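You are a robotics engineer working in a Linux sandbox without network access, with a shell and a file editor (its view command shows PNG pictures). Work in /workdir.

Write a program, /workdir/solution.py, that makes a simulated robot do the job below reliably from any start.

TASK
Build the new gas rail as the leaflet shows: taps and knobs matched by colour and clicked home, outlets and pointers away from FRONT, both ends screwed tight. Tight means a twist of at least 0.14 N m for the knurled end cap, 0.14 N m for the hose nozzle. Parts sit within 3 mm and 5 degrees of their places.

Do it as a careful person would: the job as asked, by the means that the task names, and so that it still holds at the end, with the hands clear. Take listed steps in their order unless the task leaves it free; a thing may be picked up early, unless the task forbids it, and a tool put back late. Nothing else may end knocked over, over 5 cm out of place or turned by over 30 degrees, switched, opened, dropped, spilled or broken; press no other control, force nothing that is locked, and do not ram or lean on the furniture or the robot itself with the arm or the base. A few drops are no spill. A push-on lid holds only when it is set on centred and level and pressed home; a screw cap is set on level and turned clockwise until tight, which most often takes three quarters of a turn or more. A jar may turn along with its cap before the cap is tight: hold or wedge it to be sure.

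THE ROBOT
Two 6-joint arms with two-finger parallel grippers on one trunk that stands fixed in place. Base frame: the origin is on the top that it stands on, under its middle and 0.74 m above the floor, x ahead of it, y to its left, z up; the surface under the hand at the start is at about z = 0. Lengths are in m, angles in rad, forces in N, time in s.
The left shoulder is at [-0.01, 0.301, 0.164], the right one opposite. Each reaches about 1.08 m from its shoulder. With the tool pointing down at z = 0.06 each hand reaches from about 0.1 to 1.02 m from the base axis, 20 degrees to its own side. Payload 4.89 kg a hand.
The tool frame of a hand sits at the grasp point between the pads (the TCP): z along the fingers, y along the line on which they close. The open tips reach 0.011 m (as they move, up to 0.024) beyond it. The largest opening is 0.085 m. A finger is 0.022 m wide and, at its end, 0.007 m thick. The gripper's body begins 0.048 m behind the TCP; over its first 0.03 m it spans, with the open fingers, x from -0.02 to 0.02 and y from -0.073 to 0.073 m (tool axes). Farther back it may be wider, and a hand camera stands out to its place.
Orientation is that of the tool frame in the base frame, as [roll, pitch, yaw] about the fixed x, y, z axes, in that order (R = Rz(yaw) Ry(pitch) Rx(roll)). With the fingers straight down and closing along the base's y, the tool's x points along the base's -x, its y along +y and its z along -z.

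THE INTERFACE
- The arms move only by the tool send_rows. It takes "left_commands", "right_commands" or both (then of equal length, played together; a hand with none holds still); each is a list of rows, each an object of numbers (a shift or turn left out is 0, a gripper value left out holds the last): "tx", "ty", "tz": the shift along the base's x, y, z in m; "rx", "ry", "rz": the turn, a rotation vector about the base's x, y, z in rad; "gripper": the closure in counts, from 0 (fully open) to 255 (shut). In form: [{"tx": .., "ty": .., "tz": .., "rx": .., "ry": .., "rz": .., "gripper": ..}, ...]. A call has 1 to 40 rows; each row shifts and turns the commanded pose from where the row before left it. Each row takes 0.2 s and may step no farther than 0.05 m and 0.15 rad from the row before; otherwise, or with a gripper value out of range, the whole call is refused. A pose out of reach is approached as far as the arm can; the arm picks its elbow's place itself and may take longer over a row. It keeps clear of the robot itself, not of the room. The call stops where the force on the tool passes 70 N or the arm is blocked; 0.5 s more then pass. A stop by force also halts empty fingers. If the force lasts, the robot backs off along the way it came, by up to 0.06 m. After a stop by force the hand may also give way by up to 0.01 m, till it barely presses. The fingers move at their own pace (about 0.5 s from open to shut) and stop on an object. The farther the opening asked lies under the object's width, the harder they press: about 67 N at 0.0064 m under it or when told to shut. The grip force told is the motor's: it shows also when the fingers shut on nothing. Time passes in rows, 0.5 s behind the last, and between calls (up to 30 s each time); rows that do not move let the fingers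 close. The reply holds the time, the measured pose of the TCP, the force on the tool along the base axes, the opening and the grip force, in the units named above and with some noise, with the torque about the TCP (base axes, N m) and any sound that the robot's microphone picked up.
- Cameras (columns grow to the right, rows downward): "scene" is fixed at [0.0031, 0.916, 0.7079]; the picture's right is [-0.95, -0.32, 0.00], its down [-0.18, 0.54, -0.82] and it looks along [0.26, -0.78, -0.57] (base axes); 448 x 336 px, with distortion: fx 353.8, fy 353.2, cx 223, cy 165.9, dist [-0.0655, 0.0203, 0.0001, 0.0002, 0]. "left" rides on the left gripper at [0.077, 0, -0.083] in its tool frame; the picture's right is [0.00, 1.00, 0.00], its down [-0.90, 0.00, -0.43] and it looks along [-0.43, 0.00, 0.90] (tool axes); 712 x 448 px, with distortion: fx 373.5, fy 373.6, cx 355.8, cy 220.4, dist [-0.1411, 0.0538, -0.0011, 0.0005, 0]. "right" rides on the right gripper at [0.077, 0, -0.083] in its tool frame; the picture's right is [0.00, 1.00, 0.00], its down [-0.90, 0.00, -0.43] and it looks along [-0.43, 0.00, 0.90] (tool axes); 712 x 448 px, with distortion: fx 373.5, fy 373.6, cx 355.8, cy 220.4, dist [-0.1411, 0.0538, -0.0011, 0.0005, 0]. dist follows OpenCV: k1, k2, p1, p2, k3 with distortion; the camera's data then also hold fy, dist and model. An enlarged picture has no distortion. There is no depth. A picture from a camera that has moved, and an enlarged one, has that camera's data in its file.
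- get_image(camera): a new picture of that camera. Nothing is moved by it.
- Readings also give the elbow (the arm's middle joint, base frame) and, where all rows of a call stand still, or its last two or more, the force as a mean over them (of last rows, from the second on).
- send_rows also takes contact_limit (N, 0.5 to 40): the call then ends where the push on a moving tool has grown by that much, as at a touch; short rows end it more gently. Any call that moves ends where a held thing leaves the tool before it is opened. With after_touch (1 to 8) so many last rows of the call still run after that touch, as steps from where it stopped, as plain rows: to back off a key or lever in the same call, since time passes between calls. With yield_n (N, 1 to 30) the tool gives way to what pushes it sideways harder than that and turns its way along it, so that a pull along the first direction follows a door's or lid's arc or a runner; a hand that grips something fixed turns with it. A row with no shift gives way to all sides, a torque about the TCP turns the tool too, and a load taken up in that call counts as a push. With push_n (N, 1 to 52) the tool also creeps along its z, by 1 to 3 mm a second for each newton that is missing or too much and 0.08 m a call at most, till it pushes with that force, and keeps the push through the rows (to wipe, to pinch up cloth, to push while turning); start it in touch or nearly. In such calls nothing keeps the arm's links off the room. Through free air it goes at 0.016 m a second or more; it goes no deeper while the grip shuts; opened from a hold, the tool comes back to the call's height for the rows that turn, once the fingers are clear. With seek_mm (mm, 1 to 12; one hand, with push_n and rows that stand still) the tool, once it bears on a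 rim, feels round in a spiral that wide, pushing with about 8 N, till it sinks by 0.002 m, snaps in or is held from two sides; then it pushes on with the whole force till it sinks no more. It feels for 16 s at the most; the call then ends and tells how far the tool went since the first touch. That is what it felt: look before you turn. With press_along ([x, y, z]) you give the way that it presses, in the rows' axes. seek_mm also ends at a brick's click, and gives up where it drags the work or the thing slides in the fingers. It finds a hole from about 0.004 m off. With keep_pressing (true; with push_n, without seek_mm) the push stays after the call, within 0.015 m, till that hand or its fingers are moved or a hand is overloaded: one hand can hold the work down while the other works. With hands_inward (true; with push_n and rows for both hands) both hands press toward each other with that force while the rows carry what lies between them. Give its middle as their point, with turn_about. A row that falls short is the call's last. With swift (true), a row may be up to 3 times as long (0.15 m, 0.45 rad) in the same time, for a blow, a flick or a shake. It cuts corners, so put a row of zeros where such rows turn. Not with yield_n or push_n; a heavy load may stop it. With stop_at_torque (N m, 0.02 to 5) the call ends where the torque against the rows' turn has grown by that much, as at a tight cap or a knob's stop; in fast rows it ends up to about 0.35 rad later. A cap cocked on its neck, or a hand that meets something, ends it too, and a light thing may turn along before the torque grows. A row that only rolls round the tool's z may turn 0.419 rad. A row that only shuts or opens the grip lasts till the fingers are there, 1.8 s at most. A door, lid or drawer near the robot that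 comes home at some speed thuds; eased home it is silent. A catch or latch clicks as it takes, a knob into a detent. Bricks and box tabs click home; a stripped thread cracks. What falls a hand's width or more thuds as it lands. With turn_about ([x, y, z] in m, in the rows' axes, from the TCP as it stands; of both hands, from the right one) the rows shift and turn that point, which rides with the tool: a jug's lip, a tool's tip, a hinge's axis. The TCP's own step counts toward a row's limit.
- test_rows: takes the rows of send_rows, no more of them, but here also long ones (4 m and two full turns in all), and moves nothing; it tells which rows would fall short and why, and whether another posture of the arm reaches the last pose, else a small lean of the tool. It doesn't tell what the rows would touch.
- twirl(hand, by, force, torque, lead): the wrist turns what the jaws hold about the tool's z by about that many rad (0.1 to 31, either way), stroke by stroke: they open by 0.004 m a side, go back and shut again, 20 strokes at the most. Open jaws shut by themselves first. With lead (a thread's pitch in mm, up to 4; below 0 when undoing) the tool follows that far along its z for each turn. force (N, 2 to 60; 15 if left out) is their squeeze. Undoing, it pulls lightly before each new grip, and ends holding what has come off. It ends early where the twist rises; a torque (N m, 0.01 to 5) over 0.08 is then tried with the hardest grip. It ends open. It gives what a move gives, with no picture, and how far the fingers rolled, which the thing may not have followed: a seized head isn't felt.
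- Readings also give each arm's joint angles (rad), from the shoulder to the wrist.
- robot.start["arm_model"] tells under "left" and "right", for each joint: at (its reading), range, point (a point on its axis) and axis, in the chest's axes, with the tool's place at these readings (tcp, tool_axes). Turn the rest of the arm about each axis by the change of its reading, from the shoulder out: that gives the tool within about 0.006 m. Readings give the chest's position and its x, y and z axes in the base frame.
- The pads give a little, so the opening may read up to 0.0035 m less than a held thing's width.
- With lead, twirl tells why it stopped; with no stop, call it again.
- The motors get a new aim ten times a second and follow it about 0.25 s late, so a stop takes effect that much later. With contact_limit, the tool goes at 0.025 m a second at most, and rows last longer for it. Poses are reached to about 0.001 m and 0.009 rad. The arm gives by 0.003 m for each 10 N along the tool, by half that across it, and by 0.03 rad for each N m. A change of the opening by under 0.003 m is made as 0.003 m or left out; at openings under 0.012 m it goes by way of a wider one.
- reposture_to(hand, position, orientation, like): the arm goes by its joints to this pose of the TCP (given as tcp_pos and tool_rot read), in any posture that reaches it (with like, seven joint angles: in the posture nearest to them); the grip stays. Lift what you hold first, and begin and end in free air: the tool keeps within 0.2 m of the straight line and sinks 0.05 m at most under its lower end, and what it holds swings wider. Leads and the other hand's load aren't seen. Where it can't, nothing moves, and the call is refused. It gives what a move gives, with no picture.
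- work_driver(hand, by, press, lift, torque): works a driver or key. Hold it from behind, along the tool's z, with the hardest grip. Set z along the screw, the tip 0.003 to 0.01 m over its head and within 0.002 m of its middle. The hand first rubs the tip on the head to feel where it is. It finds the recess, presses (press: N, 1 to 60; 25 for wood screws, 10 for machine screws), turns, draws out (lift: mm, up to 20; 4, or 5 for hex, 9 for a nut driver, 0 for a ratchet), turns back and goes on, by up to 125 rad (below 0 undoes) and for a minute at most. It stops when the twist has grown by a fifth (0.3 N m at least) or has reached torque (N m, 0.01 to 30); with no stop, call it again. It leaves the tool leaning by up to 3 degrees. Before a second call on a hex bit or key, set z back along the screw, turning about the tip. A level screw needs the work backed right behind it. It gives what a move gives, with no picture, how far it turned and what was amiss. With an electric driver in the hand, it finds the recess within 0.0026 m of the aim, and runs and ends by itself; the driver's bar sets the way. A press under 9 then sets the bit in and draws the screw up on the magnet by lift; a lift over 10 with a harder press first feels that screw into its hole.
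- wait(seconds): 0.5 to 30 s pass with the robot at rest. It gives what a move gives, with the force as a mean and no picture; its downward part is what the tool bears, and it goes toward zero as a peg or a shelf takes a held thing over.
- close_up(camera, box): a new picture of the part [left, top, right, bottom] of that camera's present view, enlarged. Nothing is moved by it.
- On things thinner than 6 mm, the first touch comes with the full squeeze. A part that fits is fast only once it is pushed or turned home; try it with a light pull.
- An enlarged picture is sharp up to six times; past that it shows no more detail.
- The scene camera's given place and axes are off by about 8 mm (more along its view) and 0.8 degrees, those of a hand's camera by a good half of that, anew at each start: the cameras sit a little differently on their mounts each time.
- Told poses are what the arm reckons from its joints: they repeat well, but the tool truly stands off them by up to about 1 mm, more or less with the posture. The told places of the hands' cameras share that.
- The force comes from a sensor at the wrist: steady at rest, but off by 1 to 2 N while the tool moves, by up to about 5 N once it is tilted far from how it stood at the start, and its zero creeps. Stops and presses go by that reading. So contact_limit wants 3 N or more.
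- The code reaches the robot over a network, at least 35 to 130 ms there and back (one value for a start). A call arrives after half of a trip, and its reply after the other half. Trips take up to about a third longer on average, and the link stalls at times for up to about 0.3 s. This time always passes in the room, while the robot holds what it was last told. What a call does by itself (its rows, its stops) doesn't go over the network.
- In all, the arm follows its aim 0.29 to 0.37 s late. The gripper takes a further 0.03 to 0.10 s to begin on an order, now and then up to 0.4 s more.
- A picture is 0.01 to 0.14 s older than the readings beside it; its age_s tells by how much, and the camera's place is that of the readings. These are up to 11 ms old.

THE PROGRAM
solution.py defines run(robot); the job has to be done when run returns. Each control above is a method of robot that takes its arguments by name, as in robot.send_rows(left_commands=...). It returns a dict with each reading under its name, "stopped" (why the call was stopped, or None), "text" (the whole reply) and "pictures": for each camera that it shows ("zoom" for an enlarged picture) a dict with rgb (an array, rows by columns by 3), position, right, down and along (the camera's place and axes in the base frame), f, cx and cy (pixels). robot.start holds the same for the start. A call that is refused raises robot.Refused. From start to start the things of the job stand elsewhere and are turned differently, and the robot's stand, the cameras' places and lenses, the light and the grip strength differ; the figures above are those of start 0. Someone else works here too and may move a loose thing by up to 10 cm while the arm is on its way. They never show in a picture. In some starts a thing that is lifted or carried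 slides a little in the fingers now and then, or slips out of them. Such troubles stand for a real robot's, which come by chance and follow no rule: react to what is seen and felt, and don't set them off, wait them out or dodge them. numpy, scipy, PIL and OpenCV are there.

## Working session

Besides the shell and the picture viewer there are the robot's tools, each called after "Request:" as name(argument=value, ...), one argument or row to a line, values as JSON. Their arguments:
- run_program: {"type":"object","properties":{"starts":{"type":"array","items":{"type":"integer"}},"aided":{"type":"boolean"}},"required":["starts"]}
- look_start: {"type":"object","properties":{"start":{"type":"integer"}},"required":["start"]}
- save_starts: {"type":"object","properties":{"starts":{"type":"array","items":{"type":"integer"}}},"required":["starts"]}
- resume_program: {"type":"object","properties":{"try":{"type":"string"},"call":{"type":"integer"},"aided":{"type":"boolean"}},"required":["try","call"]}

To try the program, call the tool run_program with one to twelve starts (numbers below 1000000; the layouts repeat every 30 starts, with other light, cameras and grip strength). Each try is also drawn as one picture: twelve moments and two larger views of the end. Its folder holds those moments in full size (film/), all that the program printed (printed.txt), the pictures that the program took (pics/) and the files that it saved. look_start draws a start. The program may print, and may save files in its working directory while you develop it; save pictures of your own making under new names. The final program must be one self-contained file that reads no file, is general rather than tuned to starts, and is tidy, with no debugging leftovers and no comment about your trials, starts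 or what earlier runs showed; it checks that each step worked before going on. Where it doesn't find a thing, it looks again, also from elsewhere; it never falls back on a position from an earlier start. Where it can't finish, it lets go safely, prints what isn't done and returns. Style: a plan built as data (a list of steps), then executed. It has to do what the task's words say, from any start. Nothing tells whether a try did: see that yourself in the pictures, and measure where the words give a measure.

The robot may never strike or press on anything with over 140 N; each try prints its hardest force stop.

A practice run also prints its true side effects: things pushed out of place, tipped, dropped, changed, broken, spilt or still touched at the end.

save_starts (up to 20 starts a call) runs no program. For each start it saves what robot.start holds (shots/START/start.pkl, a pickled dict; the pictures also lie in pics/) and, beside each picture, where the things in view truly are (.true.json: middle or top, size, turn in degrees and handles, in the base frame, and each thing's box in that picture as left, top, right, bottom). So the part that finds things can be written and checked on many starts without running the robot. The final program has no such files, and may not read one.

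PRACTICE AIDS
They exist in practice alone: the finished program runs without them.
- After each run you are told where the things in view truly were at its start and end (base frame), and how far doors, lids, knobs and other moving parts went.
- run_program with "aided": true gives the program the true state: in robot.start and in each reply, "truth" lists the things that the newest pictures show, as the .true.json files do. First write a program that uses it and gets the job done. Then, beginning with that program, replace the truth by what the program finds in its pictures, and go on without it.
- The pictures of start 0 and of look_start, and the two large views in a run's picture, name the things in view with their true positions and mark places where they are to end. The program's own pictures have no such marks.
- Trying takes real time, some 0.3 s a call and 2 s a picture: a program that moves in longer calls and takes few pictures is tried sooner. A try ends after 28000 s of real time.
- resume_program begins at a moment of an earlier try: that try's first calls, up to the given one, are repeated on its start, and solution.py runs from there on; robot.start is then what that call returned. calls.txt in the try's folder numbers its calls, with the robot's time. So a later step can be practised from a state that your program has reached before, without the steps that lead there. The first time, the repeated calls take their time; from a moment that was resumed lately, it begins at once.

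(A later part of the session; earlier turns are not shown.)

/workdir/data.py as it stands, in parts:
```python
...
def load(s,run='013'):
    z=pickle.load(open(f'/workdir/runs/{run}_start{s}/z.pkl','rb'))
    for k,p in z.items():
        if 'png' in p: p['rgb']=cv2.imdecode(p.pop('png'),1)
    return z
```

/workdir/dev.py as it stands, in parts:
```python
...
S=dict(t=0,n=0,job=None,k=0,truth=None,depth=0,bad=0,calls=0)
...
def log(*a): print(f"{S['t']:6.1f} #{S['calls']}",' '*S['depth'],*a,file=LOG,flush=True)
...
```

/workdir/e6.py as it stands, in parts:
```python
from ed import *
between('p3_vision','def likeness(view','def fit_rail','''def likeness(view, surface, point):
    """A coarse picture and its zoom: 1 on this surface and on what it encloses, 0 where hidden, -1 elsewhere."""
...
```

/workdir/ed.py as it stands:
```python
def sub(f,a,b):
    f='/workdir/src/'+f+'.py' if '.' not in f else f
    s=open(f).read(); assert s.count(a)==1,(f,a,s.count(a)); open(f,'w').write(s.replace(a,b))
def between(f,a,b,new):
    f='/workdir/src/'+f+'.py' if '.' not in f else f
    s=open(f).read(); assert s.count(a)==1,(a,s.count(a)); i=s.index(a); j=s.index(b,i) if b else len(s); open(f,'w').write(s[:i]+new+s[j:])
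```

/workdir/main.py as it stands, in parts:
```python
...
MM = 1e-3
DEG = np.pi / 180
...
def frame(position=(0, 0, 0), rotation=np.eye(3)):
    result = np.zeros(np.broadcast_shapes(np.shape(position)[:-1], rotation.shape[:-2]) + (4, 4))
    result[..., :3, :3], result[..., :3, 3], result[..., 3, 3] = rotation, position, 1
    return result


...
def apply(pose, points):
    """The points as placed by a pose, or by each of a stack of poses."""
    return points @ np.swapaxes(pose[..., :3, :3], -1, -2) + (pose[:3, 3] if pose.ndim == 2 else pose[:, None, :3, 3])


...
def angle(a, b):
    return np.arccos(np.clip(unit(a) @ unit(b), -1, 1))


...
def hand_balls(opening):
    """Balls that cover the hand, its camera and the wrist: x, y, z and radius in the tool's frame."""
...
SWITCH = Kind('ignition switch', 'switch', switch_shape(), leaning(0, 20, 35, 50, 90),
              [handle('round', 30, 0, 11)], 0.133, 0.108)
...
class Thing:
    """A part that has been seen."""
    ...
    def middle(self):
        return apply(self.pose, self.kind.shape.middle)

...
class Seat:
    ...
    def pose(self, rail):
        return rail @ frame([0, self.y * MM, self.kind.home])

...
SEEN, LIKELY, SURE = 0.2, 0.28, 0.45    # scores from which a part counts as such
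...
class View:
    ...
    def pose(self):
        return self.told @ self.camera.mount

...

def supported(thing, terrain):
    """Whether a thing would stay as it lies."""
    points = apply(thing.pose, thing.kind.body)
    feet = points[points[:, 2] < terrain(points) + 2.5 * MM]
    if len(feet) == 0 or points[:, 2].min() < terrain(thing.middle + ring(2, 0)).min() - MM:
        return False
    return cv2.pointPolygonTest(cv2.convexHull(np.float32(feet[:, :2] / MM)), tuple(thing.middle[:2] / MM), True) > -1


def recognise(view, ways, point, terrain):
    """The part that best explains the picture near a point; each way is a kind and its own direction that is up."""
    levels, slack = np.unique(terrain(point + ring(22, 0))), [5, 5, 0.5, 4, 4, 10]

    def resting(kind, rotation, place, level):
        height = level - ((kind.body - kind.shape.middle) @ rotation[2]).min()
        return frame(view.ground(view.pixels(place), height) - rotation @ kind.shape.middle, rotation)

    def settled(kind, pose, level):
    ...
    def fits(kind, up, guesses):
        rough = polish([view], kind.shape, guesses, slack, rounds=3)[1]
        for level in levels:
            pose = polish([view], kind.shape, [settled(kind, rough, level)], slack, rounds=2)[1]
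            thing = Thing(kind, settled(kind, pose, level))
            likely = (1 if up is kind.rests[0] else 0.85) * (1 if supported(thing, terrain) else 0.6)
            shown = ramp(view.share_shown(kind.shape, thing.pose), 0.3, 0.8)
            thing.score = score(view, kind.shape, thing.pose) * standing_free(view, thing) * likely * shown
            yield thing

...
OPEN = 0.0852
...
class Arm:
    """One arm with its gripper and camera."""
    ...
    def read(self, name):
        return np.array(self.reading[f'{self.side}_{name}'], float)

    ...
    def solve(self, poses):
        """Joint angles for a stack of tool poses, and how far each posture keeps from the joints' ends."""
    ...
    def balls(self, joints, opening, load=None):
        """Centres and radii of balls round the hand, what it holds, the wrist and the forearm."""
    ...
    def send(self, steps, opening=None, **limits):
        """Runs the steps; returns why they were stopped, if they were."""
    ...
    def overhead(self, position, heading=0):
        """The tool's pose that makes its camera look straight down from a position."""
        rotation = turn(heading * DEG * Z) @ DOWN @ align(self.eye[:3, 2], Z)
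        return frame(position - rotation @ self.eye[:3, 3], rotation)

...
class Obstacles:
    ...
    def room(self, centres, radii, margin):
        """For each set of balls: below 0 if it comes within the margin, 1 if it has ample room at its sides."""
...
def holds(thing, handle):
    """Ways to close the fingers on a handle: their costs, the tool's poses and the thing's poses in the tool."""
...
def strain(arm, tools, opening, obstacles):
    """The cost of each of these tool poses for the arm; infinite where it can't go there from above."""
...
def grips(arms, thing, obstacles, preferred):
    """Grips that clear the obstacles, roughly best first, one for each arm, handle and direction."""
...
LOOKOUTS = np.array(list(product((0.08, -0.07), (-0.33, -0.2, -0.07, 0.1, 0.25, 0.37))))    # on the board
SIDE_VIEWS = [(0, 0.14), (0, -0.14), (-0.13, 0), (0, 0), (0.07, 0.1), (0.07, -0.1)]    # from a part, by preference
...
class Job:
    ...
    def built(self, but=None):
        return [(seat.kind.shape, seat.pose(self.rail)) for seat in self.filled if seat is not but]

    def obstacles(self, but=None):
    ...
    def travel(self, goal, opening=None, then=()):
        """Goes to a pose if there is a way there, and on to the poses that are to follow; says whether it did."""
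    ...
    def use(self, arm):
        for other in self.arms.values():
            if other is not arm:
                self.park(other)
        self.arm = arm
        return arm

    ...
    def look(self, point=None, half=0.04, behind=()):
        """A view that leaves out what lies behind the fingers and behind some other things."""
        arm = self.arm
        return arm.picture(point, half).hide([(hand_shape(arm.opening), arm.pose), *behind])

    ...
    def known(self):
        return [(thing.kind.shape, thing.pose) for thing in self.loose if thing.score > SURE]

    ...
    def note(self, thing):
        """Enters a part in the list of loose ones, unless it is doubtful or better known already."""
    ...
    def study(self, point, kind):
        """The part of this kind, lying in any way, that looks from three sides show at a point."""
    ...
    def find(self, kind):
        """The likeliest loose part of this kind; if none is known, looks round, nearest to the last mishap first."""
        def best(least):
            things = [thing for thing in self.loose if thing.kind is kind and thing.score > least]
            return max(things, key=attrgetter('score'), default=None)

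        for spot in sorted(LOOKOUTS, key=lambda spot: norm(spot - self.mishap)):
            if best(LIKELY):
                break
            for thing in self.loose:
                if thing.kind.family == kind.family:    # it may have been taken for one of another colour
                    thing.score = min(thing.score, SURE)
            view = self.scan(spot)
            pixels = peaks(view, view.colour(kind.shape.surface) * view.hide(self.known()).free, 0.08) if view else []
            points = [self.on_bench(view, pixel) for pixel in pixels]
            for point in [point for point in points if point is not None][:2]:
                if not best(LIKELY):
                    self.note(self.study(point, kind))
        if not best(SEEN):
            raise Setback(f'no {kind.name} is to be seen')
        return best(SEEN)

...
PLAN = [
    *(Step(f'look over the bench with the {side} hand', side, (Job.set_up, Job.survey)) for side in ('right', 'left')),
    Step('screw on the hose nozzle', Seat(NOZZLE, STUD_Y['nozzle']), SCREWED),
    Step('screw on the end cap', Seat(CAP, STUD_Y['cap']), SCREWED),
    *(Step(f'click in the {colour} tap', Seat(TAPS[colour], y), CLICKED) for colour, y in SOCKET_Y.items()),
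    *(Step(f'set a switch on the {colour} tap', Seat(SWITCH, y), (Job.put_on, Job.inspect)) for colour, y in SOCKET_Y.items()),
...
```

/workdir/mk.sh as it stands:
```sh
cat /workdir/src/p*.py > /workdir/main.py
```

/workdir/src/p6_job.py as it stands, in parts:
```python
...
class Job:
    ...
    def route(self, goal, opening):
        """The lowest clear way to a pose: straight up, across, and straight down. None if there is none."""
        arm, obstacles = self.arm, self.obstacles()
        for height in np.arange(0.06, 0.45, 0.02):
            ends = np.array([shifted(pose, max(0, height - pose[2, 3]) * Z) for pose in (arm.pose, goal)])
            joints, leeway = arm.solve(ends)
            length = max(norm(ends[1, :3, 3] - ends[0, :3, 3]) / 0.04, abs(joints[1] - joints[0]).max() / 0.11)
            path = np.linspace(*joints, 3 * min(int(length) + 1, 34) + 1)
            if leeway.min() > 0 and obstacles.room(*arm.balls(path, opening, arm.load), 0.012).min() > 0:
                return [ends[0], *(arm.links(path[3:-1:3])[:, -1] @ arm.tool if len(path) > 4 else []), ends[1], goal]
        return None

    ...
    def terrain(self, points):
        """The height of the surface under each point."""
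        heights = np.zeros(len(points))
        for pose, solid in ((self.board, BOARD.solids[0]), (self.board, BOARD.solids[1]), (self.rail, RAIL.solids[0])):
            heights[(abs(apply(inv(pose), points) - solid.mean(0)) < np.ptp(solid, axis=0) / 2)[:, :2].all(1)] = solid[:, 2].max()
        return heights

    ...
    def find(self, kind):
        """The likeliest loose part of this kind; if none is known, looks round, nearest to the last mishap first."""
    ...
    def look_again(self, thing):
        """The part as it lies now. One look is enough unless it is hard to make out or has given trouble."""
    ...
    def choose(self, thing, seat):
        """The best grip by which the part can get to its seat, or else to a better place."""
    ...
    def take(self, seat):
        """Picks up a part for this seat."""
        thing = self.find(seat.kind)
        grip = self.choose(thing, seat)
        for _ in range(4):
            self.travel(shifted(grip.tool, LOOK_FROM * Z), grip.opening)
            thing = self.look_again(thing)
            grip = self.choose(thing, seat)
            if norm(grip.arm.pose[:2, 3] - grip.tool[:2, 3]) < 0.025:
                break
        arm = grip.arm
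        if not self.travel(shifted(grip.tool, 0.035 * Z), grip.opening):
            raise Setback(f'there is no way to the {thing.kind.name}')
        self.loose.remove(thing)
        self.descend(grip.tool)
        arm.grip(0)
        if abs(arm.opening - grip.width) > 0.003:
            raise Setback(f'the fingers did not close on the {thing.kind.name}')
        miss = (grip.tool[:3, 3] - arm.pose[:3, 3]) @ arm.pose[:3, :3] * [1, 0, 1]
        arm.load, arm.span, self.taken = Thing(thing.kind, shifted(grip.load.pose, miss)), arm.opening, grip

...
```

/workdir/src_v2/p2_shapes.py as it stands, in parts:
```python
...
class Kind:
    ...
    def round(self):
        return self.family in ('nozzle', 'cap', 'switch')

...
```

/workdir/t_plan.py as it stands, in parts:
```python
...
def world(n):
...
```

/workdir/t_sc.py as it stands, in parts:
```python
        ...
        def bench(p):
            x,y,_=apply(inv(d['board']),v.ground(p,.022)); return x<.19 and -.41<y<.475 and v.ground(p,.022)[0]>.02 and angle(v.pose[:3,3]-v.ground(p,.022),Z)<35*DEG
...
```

```bash
cd /workdir; grep -n oracle runs/019_start32/log.txt | cut -c1-300; cat t_plan.py; cat od.py
```

```text
527: 754.1 #549    oracle left hand would fall short: row 21 (row 21: the arm would meet the other arm; short by 0.034 m and 0.0 rad; no clear posture reaches the last pose from here; it does with the tool turned by [-0.209, 0
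import os; os.environ['OMP_NUM_THREADS']='1'
from main import *
import pickle,time,sys,re
np.set_printoptions(precision=2,suppress=True,linewidth=170)
L={int(b.split()[0]):[(m[0].strip(),np.array(eval(m[1])),m[2],m[3]) for m in re.findall(r'([a-z \-]+) (\[[^\]]+\]) y(\S+) t(\w+)',b.split('\n')[1])] for b in open('layouts.txt').read().split('== ')[1:]}
class Fake:
    class Refused(Exception): pass
    def __init__(s,n): s.start=pickle.load(open(f'shots/{n}/start.pkl','rb'))
    def test_rows(s,**k): return {'text':'ok'}
def world(n):
    job=Job(Fake(n)); T=L[n]
    M=[t[1] for t in T if 'manifold' in t[0] or 'board' in t[0]]
    M=M[0] if M else [t[1] for t in T if 'large tap' in t[0]][0]-[-.09,.258,0]
    job.rail=job.board=frame([M[0],M[1],0]); job.arm=job.arms['left']; job.use=lambda a:setattr(job,'arm',a)
    for name,c,yaw,tilt in T:
        col=dict(small='blue',medium='green',large='white').get(name.split()[0])
        k=NOZZLE if 'nozzle' in name else CAP if 'cap' in name else SWITCH if 'switch' in name else TAPS[col] if name.endswith(' tap') else KNOBS[col] if 'knob' in name else None
        if k is None: continue
        yaw=float(yaw)*DEG; t=float(tilt)*DEG
        if k.round: R=turn(Z*(yaw+YAW0 if k is not SWITCH or t>1.4 else np.pi))@turn(Y*t)
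        else: R=turn(Z*(yaw+np.pi/2))
        mid=dict(nozzle=[0,0,24.5],cap=[0,0,11],switch=[0,0,5.5],tap=[8,0,18.5],knob=[0,0,13.5])[k.family]
        job.loose.append(Thing(k,frame(c-R@np.array(mid)*MM,R)))
    return job,M
YAW0=0
if __name__=='__main__':
  YAW0=float(sys.argv[1])*DEG
  for n in map(int,sys.argv[2:]):
    job,M=world(n); out=[]; t0=time.time()
    for st in PLAN[2:]:
        seat=st.subject; th=[t for t in job.loose if t.kind is seat.kind]
        if not th: continue
        th=th[0]
        try:
            g=job.choose(th,seat); dest='' if g.stopover is None else 'UP' if len(g.stopover)==24 else 'TILT' if len(g.stopover)>100 else 'LIE'
            lean=angle(g.tool[:3,2],-Z)/DEG; sl=slant(g.load.pose)/DEG
            if lean>1 or g.cost>1.3 or dest or g.opening-g.width<.01: out.append(f"{seat.kind.family}:{g.arm.side[0]} c{g.cost:.1f} l{lean:.0f} s{sl:.0f}{'v' if g.load.pose[0,2]<-.25 else ''} g{(g.opening-g.width)*1e3:.0f} {dest}")
        except Setback as e: out.append('FAIL '+str(e))
        job.loose.remove(th); job.filled.append(seat)
    print(n,round(time.time()-t0),' | '.join(out),flush=True)
"""Offline access to saved overlays."""
from dv import *
def get(f):
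    d=pickle.load(open(f,'rb')); p=d['p']; p['rgb']=cv2.imdecode(p.pop('png'),1)
    cam=Camera(); cam.mount,cam.tint=d['mount'],d['tint']; v=View(p,cam)
    v.free=np.unpackbits(d['free'])[:v.free.size].reshape(v.free.shape); d['view']=v; return d
def files(run,*ks): return [glob.glob(f'/workdir/runs/{run}/o{int(k):03d}_*.pkl')[0] for k in ks]
BY={k.name:k for k in KINDS}
def plain_for(run,d):
    """The plain picture taken from the same place as a saved overlay."""
    for f in sorted(glob.glob(f'/workdir/runs/{run}/pics/*[lr]*t.json')):
        if 'true' not in f and norm(np.array(json.load(open(f))['position'])-d['p']['position'])<3e-4: return View(pic(f[:-5]+'.png'),d['view'].camera)
```

```bash
cd /workdir; cat collect18.py | head -50; cat ed.py; grep -h "slipped" runs/01[4-7]*/log.txt | cut -c1-120
```

```text
"""Drops parts on their way and photographs them from several places (development only)."""
import dev
from dev import m,S,log,draw,P,Abort,Proxy
import numpy as np, traceback
dev.MAXBAD=30
NAMES=dict(blue='small',green='medium',white='large')
def true_of(kind,near):
    c=[t for t in S['truth'] or [] if 'centre' in t and ((kind.family in('tap','knob') and t['name'].startswith(NAMES[kind.name.split()[0]]) and (t['name'].endswith(' tap') if kind.family=='tap' else 'knob' in t['name'])) or (kind.round and kind.family in t['name']))]
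    return min(c,key=lambda t:np.linalg.norm(t['centre']-near),default=None)
def run(robot):
    robot=Proxy(robot); job=m.Job(robot)
    rng=np.random.default_rng(int(abs(robot.start['pictures']['left']['rgb'].sum()))%99991)
    for st in m.PLAN[:2]: m.carry_out(robot,job,st)
    seats=[m.PLAN[i].subject for i in (4,5,6,10,11,12,3,2)]
    for n,seat in enumerate(seats):
        try:
            if not any(t.kind is seat.kind for t in job.loose): continue
            job.take(seat); arm=job.arm
            ends=m.handy(seat.pose(job.rail)@seat.spins,arm.load)
            goal=m.shifted(ends[np.argmin(m.strain(arm,ends,.04,job.obstacles()))],.035*m.Z) if len(ends) else m.shifted(arm.pose,.08*m.Z)
            poses=job.route(goal,arm.opening)
            k=int(len(poses)*rng.uniform(0,.85))
            arm.move(poses[0])
            if k: arm.follow(poses[1:k+1])
            near=arm.pose[:3,3]; log('DROP',seat.kind.name,near*1e3)
            arm.let_go(); robot.wait(seconds=1)
            x,y,_=m.apply(m.inv(job.board),near)
            for spot in ((np.clip(x+.05,-.08,.08),np.clip(y,-.3,.3)),(-.06,np.clip(y-.1,-.25,.3))):
                if job.travel(arm.overhead(m.apply(job.board,np.r_[spot,.42])),m.OPEN):
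                    v=job.look_at_bench(); t=true_of(seat.kind,near)
                    draw(v,None,None,f'scan{n}',kind=seat.kind.name,true=t)
            log('TRUE',t and {k:t[k] for k in('name','centre','yaw','tilt') if k in t})
            if t is None: continue
            c=np.array(t['centre']); p=c+np.r_[rng.normal(size=2)*.004,0]
            for off in ((0,.12),(0.0,0),(0,-.12),(-.11,0)):
                if job.travel(arm.overhead(np.r_[c[:2]+off,c[2]+.22]),m.OPEN):
                    v=job.look_at_bench(p); draw(v,None,None,f'near{n}',kind=seat.kind.name,true=true_of(seat.kind,c),point=p)
            job.loose=[o for o in job.loose if np.linalg.norm(o.middle-c)>.001]
        except (m.Setback,robot.Refused) as e:
            log('!!',e); job.arm.load=None
            if job.arm.gripping: job.arm.let_go()
        except Abort: return
        except Exception: log('!!',traceback.format_exc()); return
def sub(f,a,b):
    f='/workdir/src/'+f+'.py' if '.' not in f else f
    s=open(f).read(); assert s.count(a)==1,(f,a,s.count(a)); open(f,'w').write(s.replace(a,b))
def between(f,a,b,new):
    f='/workdir/src/'+f+'.py' if '.' not in f else f
    s=open(f).read(); assert s.count(a)==1,(a,s.count(a)); i=s.index(a); j=s.index(b,i) if b else len(s); open(f,'w').write(s[:i]+new+s[j:])
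 143.8 #88  !! Setback: the hose nozzle slipped out of the fingers
 611.5 #420  !! Setback: the blue knob slipped out of the fingers
 364.0 #278  !! Setback: the green tap slipped out of the fingers
```

```bash
cd /workdir; cp -r src src_v4; python - <<'E'
from ed import *
between('p3_vision','def supported(','def recognise(','''def plausibility(thing, terrain):
    """1 if a thing would stay as it lies; less if it would tip over, and least if it is sunk into the bench."""
    points = apply(thing.pose, thing.kind.body)
    core = points + (thing.middle - points) * [0.5, 0.5, 0]
    if (terrain(core) - core[:, 2]).max() > 4 * MM:
        return 0.3
    feet = np.float32(points[points[:, 2] < terrain(points) + 2.5 * MM, :2] / MM)
    steady = len(feet) and cv2.pointPolygonTest(cv2.convexHull(feet), tuple(thing.middle[:2] / MM), True) > -2
    return 1 if steady else 0.6


''')
sub('p3_vision',"(1 if supported(thing, terrain) else 0.6)","plausibility(thing, terrain)")
sub('p6_job',"        for height in np.arange(0.06, 0.45, 0.02):\n","        for height, margin in [*product(np.arange(0.06, 0.45, 0.02), [0.012]), (0.3, 0)]:\n")
sub('p6_job',"arm.load), 0.012).min() > 0:","arm.load), margin).min() > 0:")
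sub('p6_job',"""        thing = self.find(seat.kind)
        grip = self.choose(thing, seat)
""","""        thing = self.find(seat.kind)
        if self.retrying and not thing.studied:
            thing = self.look_again(thing)
        grip = self.choose(thing, seat)
""")
E
grep -n "def study" -A14 src/p6_job.py; grep -n -v ' \. ' runs/017_start26/log.txt | sed -n '/no way\|oracle/,$p' | head -30 | cut -c1-330
```

```text
174:    def study(self, point, kind):
175-        """The part of this kind, lying in any way, that looks from three sides show at a point."""
176-        views = []
177-        for offset in SIDE_VIEWS:
178-            tool = self.arm.overhead(point + np.r_[offset, 0.26])
179-            if len(views) < 3 and strain(self.arm, tool[None], OPEN, self.obstacles())[0] < np.inf and self.travel(tool, OPEN):
180-                views.append(self.look(point, 0.06, self.built() + self.known()))
181-        if len(views) < 2:
182-            return None
183-        point = locate(views, kind.shape.surface, point)
184-        return triangulate([view.hide(self.screens(point)) for view in views], kind, point, self.terrain)
185-
186-    def scan(self, spot):
187-        """Looks down from over a spot of the board and brings the list of loose parts up to date; returns the view."""
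188-        arms = sorted(self.arms.values(), key=lambda arm: arm is not self.arm)
408: 557.3 #431    oracle right hand would fall short: row 10, 11 (row 10: the arm would meet the robot's body; short by 0.065 m and 0.0 rad; another posture of the arm reaches the last pose)
410: 565.8 #434   GRIP ignition switch left cost 5.5 lean 20 slant 20 open 46 tool [ 168.9 -417.8   27.1] hold [ 0.  0. 23.] [-0.34, 0.0, -0.94] stopover False 1.4s
413: 576.9 #438   ID ignition switch 0.58 [ 161.4 -418.3    5.5] tilt0 z>-179 x>1 1 o106 TRUE ignition swi [-0.4  1.3  0.5] y177.0 t0 1.0s
417: 591.4 #443    oracle right hand would fall short: row 13, 14 (row 13: the arm would meet the robot's body; short by 0.06 m and 0.0 rad; another posture of the arm reaches the last pose)
418: 591.4 #444   GRIP ignition switch left cost 4.9 lean 20 slant 20 open 46 tool [ 169.3 -418.2   27.1] hold [ 0. -0. 23.] [-0.34, -0.0, -0.94] stopover False 1.4s
421: 602.7 #448   ID ignition switch 0.59 [ 161.2 -418.4    5.5] tilt0 z>-170 x>0 1 o107 TRUE ignition swi [-0.2  1.4  0.5] y177.0 t0 1.0s
422: 602.7 #449    oracle left hand would fall short: row 4 (row 4: the arm would meet the robot's body; short by 0.066 m and 0.0 rad; no clear posture reaches the last pose from here)
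423: 602.7 #450    oracle left hand would fall short: row 4 (row 4: the arm would meet the robot's body; short by 0.066 m and 0.0 rad; no clear posture reaches the last pose from here)
427: 631.0 #455    oracle right hand would fall short: row 13, 14 (row 13: the arm would meet the robot's body; short by 0.092 m and 0.0 rad; another posture of the arm reaches the last pose)
428: 631.0 #456    oracle left hand would fall short: row 22, 23 (row 22: the arm would meet the other arm; short by 0.096 m and 0.0 rad; no clear posture reaches the last pose from here; it does with the tool turned by [-0.47
429: 631.0 #456  !! Setback: there is no way to take the ignition switch
430: 631.0 #456  == recover
431: 631.0 #456   == scan [-19.2 300. ]
433: 634.6 #460    ID blue knob 0.08 [394.6  85.6  32. ] tilt0 z>8 x>79 3 o108 JUNK 1.1s
434: 634.6 #461    ID none [361.3 177.6  22. ] 1 o109 JUNK 0.2s
435: 634.6 #462    ID none [461.3 209.5  22. ] 5 o110 JUNK 0.8s
436: 634.6 #463    ID none [392.2 156.3  22. ] 1 o111 JUNK 0.1s
437: 634.6 #464    ID none [280.5 176.7  22. ] 1 o112 JUNK 0.2s
438: 634.6 #465    ID none [394.1 200.2  22. ] 1 o113 JUNK 0.2s
439: 634.6 #466    ID none [261.4 208.1  22. ] 1 o114 JUNK 0.1s
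440: 634.6 #466  == put_on ignition switch
442: 642.3 #469   RAIL 0.73 [371.3 -70.4   0. ] [-0.7  0.5  0. ] 0.00  0.3s
443: 642.3 #470   FIT examine ignition switch 0.09 d [ 0.   0.4 -4. ] [-0.3 -0.1  0.3] o115
444: 642.3 #471    oracle left hand would fall short: row 22 (row 22: the arm would meet the robot's body; short by 0.068 m and 0.0 rad; no clear posture reaches the last pose from here)
445: 642.3 #472    oracle left hand would fall short: row 22 (row 22: the arm would meet the robot's body; short by 0.068 m and 0.0 rad; no clear posture reaches the last pose from here)
447: 663.4 #475    oracle right hand would fall short: row 13, 14 (row 13: the arm would meet the robot's body; short by 0.092 m and 0.0 rad; another posture of the arm reaches the last pose)
448: 663.4 #476    oracle left hand would fall short: row 22, 23 (row 22: the arm would meet the other arm; short by 0.096 m and 0.0 rad; no clear posture reaches the last pose from here; it does with the tool turned by [-0.47
449: 663.4 #476  !! Setback: there is no way to take the ignition switch
450: 663.4 #476  == recover
451: 663.4 #476   == scan [-18.6 300. ]
```

```bash
cd /workdir; python - <<'E'
from ed import *
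sub('p6_job',"""        thing = self.find(seat.kind)
        if self.retrying and not thing.studied:
            thing = self.look_again(thing)
""","""        thing = self.find(seat.kind)
""")
sub('p6_job',"""        for spot in sorted(LOOKOUTS, key""","""        if self.retrying and (doubtful := best(SEEN)):
            self.loose.remove(doubtful)
            self.note(self.study(doubtful.middle, kind))
        for spot in sorted(LOOKOUTS, key""")
between('p6_job',"        views = []\n        for offset in SIDE_VIEWS","        if len(views) < 2","""        def outlooks(arm):
            tools = np.array([arm.overhead(point + np.r_[offset, 0.26]) for offset in SIDE_VIEWS])
            return tools[strain(arm, tools, OPEN, self.obstacles()) < np.inf]

        views = []
        arm = self.use(max(self.arms.values(), key=lambda arm: (min(len(outlooks(arm)), 4), arm is self.arm)))
        for tool in outlooks(arm):
            if len(views) < 3 and self.travel(tool, OPEN):
                views.append(self.look(point, 0.06, self.built() + self.known()))
""")
E
sh mk.sh; python -V; cat > t_ped.py <<'E'
from t_plan import *
job,M=world(26); print(M,[a.base for a in job.arms.values()],job.arms['right'].pivots, job.arms['right'].limits)
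job.loose=[t for t in job.loose if t.kind.family=='knob']
for st in PLAN[2:9]: job.filled.append(st.subject)
th=Thing(SWITCH,frame([.1612,-.4184,0])); job.loose.append(th)
ob=job.obstacles(but=th)
for g in grips(job.arms.values(),th,ob,job.arm):
    z=g.tool[:3,2]; print(g.arm.side,f'{g.cost:.1f} lean {angle(z,-Z)/DEG:.0f} to {np.arctan2(z[1],z[0])/DEG:.0f} cam {np.arctan2(g.tool[1,0],g.tool[0,0])/DEG:.0f}',g.tool[:3,3]*1e3,g.opening)
ways=holds(th,SWITCH.handles[0]); import collections
print(collections.Counter(round(angle(w[1][:3,2],-Z)/DEG) for w in ways))
for arm in job.arms.values():
    tools=np.array([w[1] for w in ways]); j,l=arm.solve(tools); room=ob.room(*arm.balls(j,.046),2.5*MM)
    lean=np.array([round(angle(t[:3,2],-Z)/DEG) for t in tools])
    for a in np.unique(lean): print(arm.side,a,(l[lean==a]>.1).sum(),(room[lean==a]>0).sum(),((l>.1)&(room>0))[lean==a].sum())
E
python t_ped.py
```

```text
Python 3.13.15
[ 0.37 -0.07  0.05] [array([0.06, 0.42, 0.  ]), array([ 0.06, -0.42,  0.  ])] [[ 0.06 -0.42  0.16]
 [ 0.14 -0.31  0.16]
 [-0.08 -0.31  0.55]
 [ 0.24 -0.54  0.61]
 [ 0.31 -0.43  0.61]
 [ 0.39 -0.49  0.51]] [[-2.97  2.97]
 [-1.66  1.95]
 [ 0.03  2.86]
 [-1.15  4.76]
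 [-2.97  2.97]
 [-3.05  3.05]]
left 5.0 lean 20 to 180 cam 0 [ 169.07 -418.4    27.11] 0.046
left 5.2 lean 20 to -150 cam 30 [ 168.01 -414.47   27.11] 0.046
left 12.8 lean 20 to -150 cam 30 [ 168.01 -414.47   27.31] 0.046
left 12.5 lean 20 to 180 cam 0 [ 169.07 -418.4    27.31] 0.046
Counter({10: 3408, 20: 3168, 30: 3120, 60: 3024, 40: 3024, 50: 2976, 0: 1920})
left 0 1840 0 0
left 10 3266 0 0
left 20 2306 4 4
left 30 2013 0 0
left 40 1701 0 0
left 50 1674 0 0
left 60 1512 0 0
right 0 0 0 0
right 10 0 0 0
right 20 0 0 0
right 30 0 0 0
right 40 738 0 0
right 50 1003 0 0
right 60 1118 0 0
```

```bash
cd /workdir; cat >> t_ped.py <<'E'
arm=job.arms['left']; j,l=arm.solve(tools); C,Rr=arm.balls(j,.046)
for a in (30,40,50):
  for cam in (0,180):
    sel=[i for i,t in enumerate(tools) if lean[i]==a and t[0,2]<0 and abs(t[1,2])<.01 and (t[0,0]>0)==(cam==0)]
    best=None
    for i in sel:
        reach=np.float32(C[i])@ob.fan.T-(Rr+2.5e-3)[:,None]
        gap=(reach[None]-ob.extents[:,None]).max(2)
        if best is None or gap.min()>best[0]: best=(gap.min(),np.unravel_index(gap.argmin(),gap.shape),i,[(k,round(float(g)*1e3,1),int(gap[k].argmin())) for k,g in enumerate(gap.min(1)) if g<.003])
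    print(a,cam,len(sel),best[3],tools[best[2]][:3,3]*1e3,'leeway',l[best[2]],len(ob.extents))
print(len(hand_balls(.046)))
E
python t_ped.py | tail -7
```

```text
30 0 65 [(43, 2.7, 11), (45, -2.5, 21)] [ 165.77 -418.4    29.62] leeway 0.5022600469834737 49
30 180 65 [(1, -11.0, 50), (43, -3.3, 24), (45, -10.3, 44)] [ 176.16 -418.4    23.62] leeway 0.4861680679771106 49
40 0 63 [(41, 1.0, 50), (42, 0.3, 50), (43, 2.1, 11), (45, -13.4, 21)] [ 169.86 -418.4    28.46] leeway 0.4030817420110839 49
40 180 63 [(43, 2.2, 24), (45, -13.3, 44)] [ 169.86 -418.4    28.46] leeway 0.4030817420110839 49
50 0 62 [(3, -15.2, 50), (41, -8.3, 50), (42, 2.3, 50), (43, -3.2, 50), (45, -17.9, 21)] [ 176.25 -418.4    23.55] leeway 0.24737100330025108 49
50 180 62 [(3, 0.7, 15), (41, -2.8, 52), (42, -3.2, 52), (43, -11.5, 23), (45, -17.9, 44)] [ 182.81 -418.4    13.39] leeway 0.22710523563504836 49
53
```

```bash
cd /workdir; python - <<'E'
from ed import *
sub('dev.py',"def run(robot):\n","""CFG=eval(open('/workdir/inject.txt').read())
_follow=m.Arm.follow
def follow(arm,*legs,opening=None):
    job=S['job']; rng=S.get('rng')
    if arm.load and len(legs)==2 and job.seat not in S.setdefault('tried',set()):
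        S['tried'].add(job.seat)
        if S.setdefault('drops',0)<CFG.get('most',3) and rng.random()<CFG.get(arm.load.kind.family,0):
            S['drops']+=1; k=int(len(legs[0])*rng.uniform(0,CFG.get('far',.8)))
            if k: _follow(arm,legs[0][:k])
            log('!! DROP',arm.load.kind.name,arm.pose[:3,3]*1e3)
            arm.robot.send_rows(**{arm.side+'_commands':[dict(gripper=max(0,round(255*(1-(arm.opening+.012)/m.OPEN))))]})
            arm.robot.wait(seconds=.5)
            arm.robot.send_rows(**{arm.side+'_commands':[dict(gripper=255)]})
            arm.send(m.STILL)
    _follow(arm,*legs,opening=opening)
m.Arm.follow=follow
_press=m.Arm.press
def press(arm):
    job=S['job']
    if job.seat not in S.setdefault('pressed',set()):
        S['pressed'].add(job.seat)
        if not arm.clicked and S['rng'].random()<CFG.get('press',0): log('!! NO PRESS'); return False
    return _press(arm)
m.Arm.press=press
def run(robot):
    S['rng']=np.random.default_rng(int(robot.start['pictures']['left']['rgb'].sum())%99991)
""")
E
echo "dict(most=3,nozzle=.3,cap=.4,tap=.4,switch=.2,knob=.6,press=.4)" > inject.txt; python -c "import dev"; rm -f log.txt
```

```text
(no output)
```

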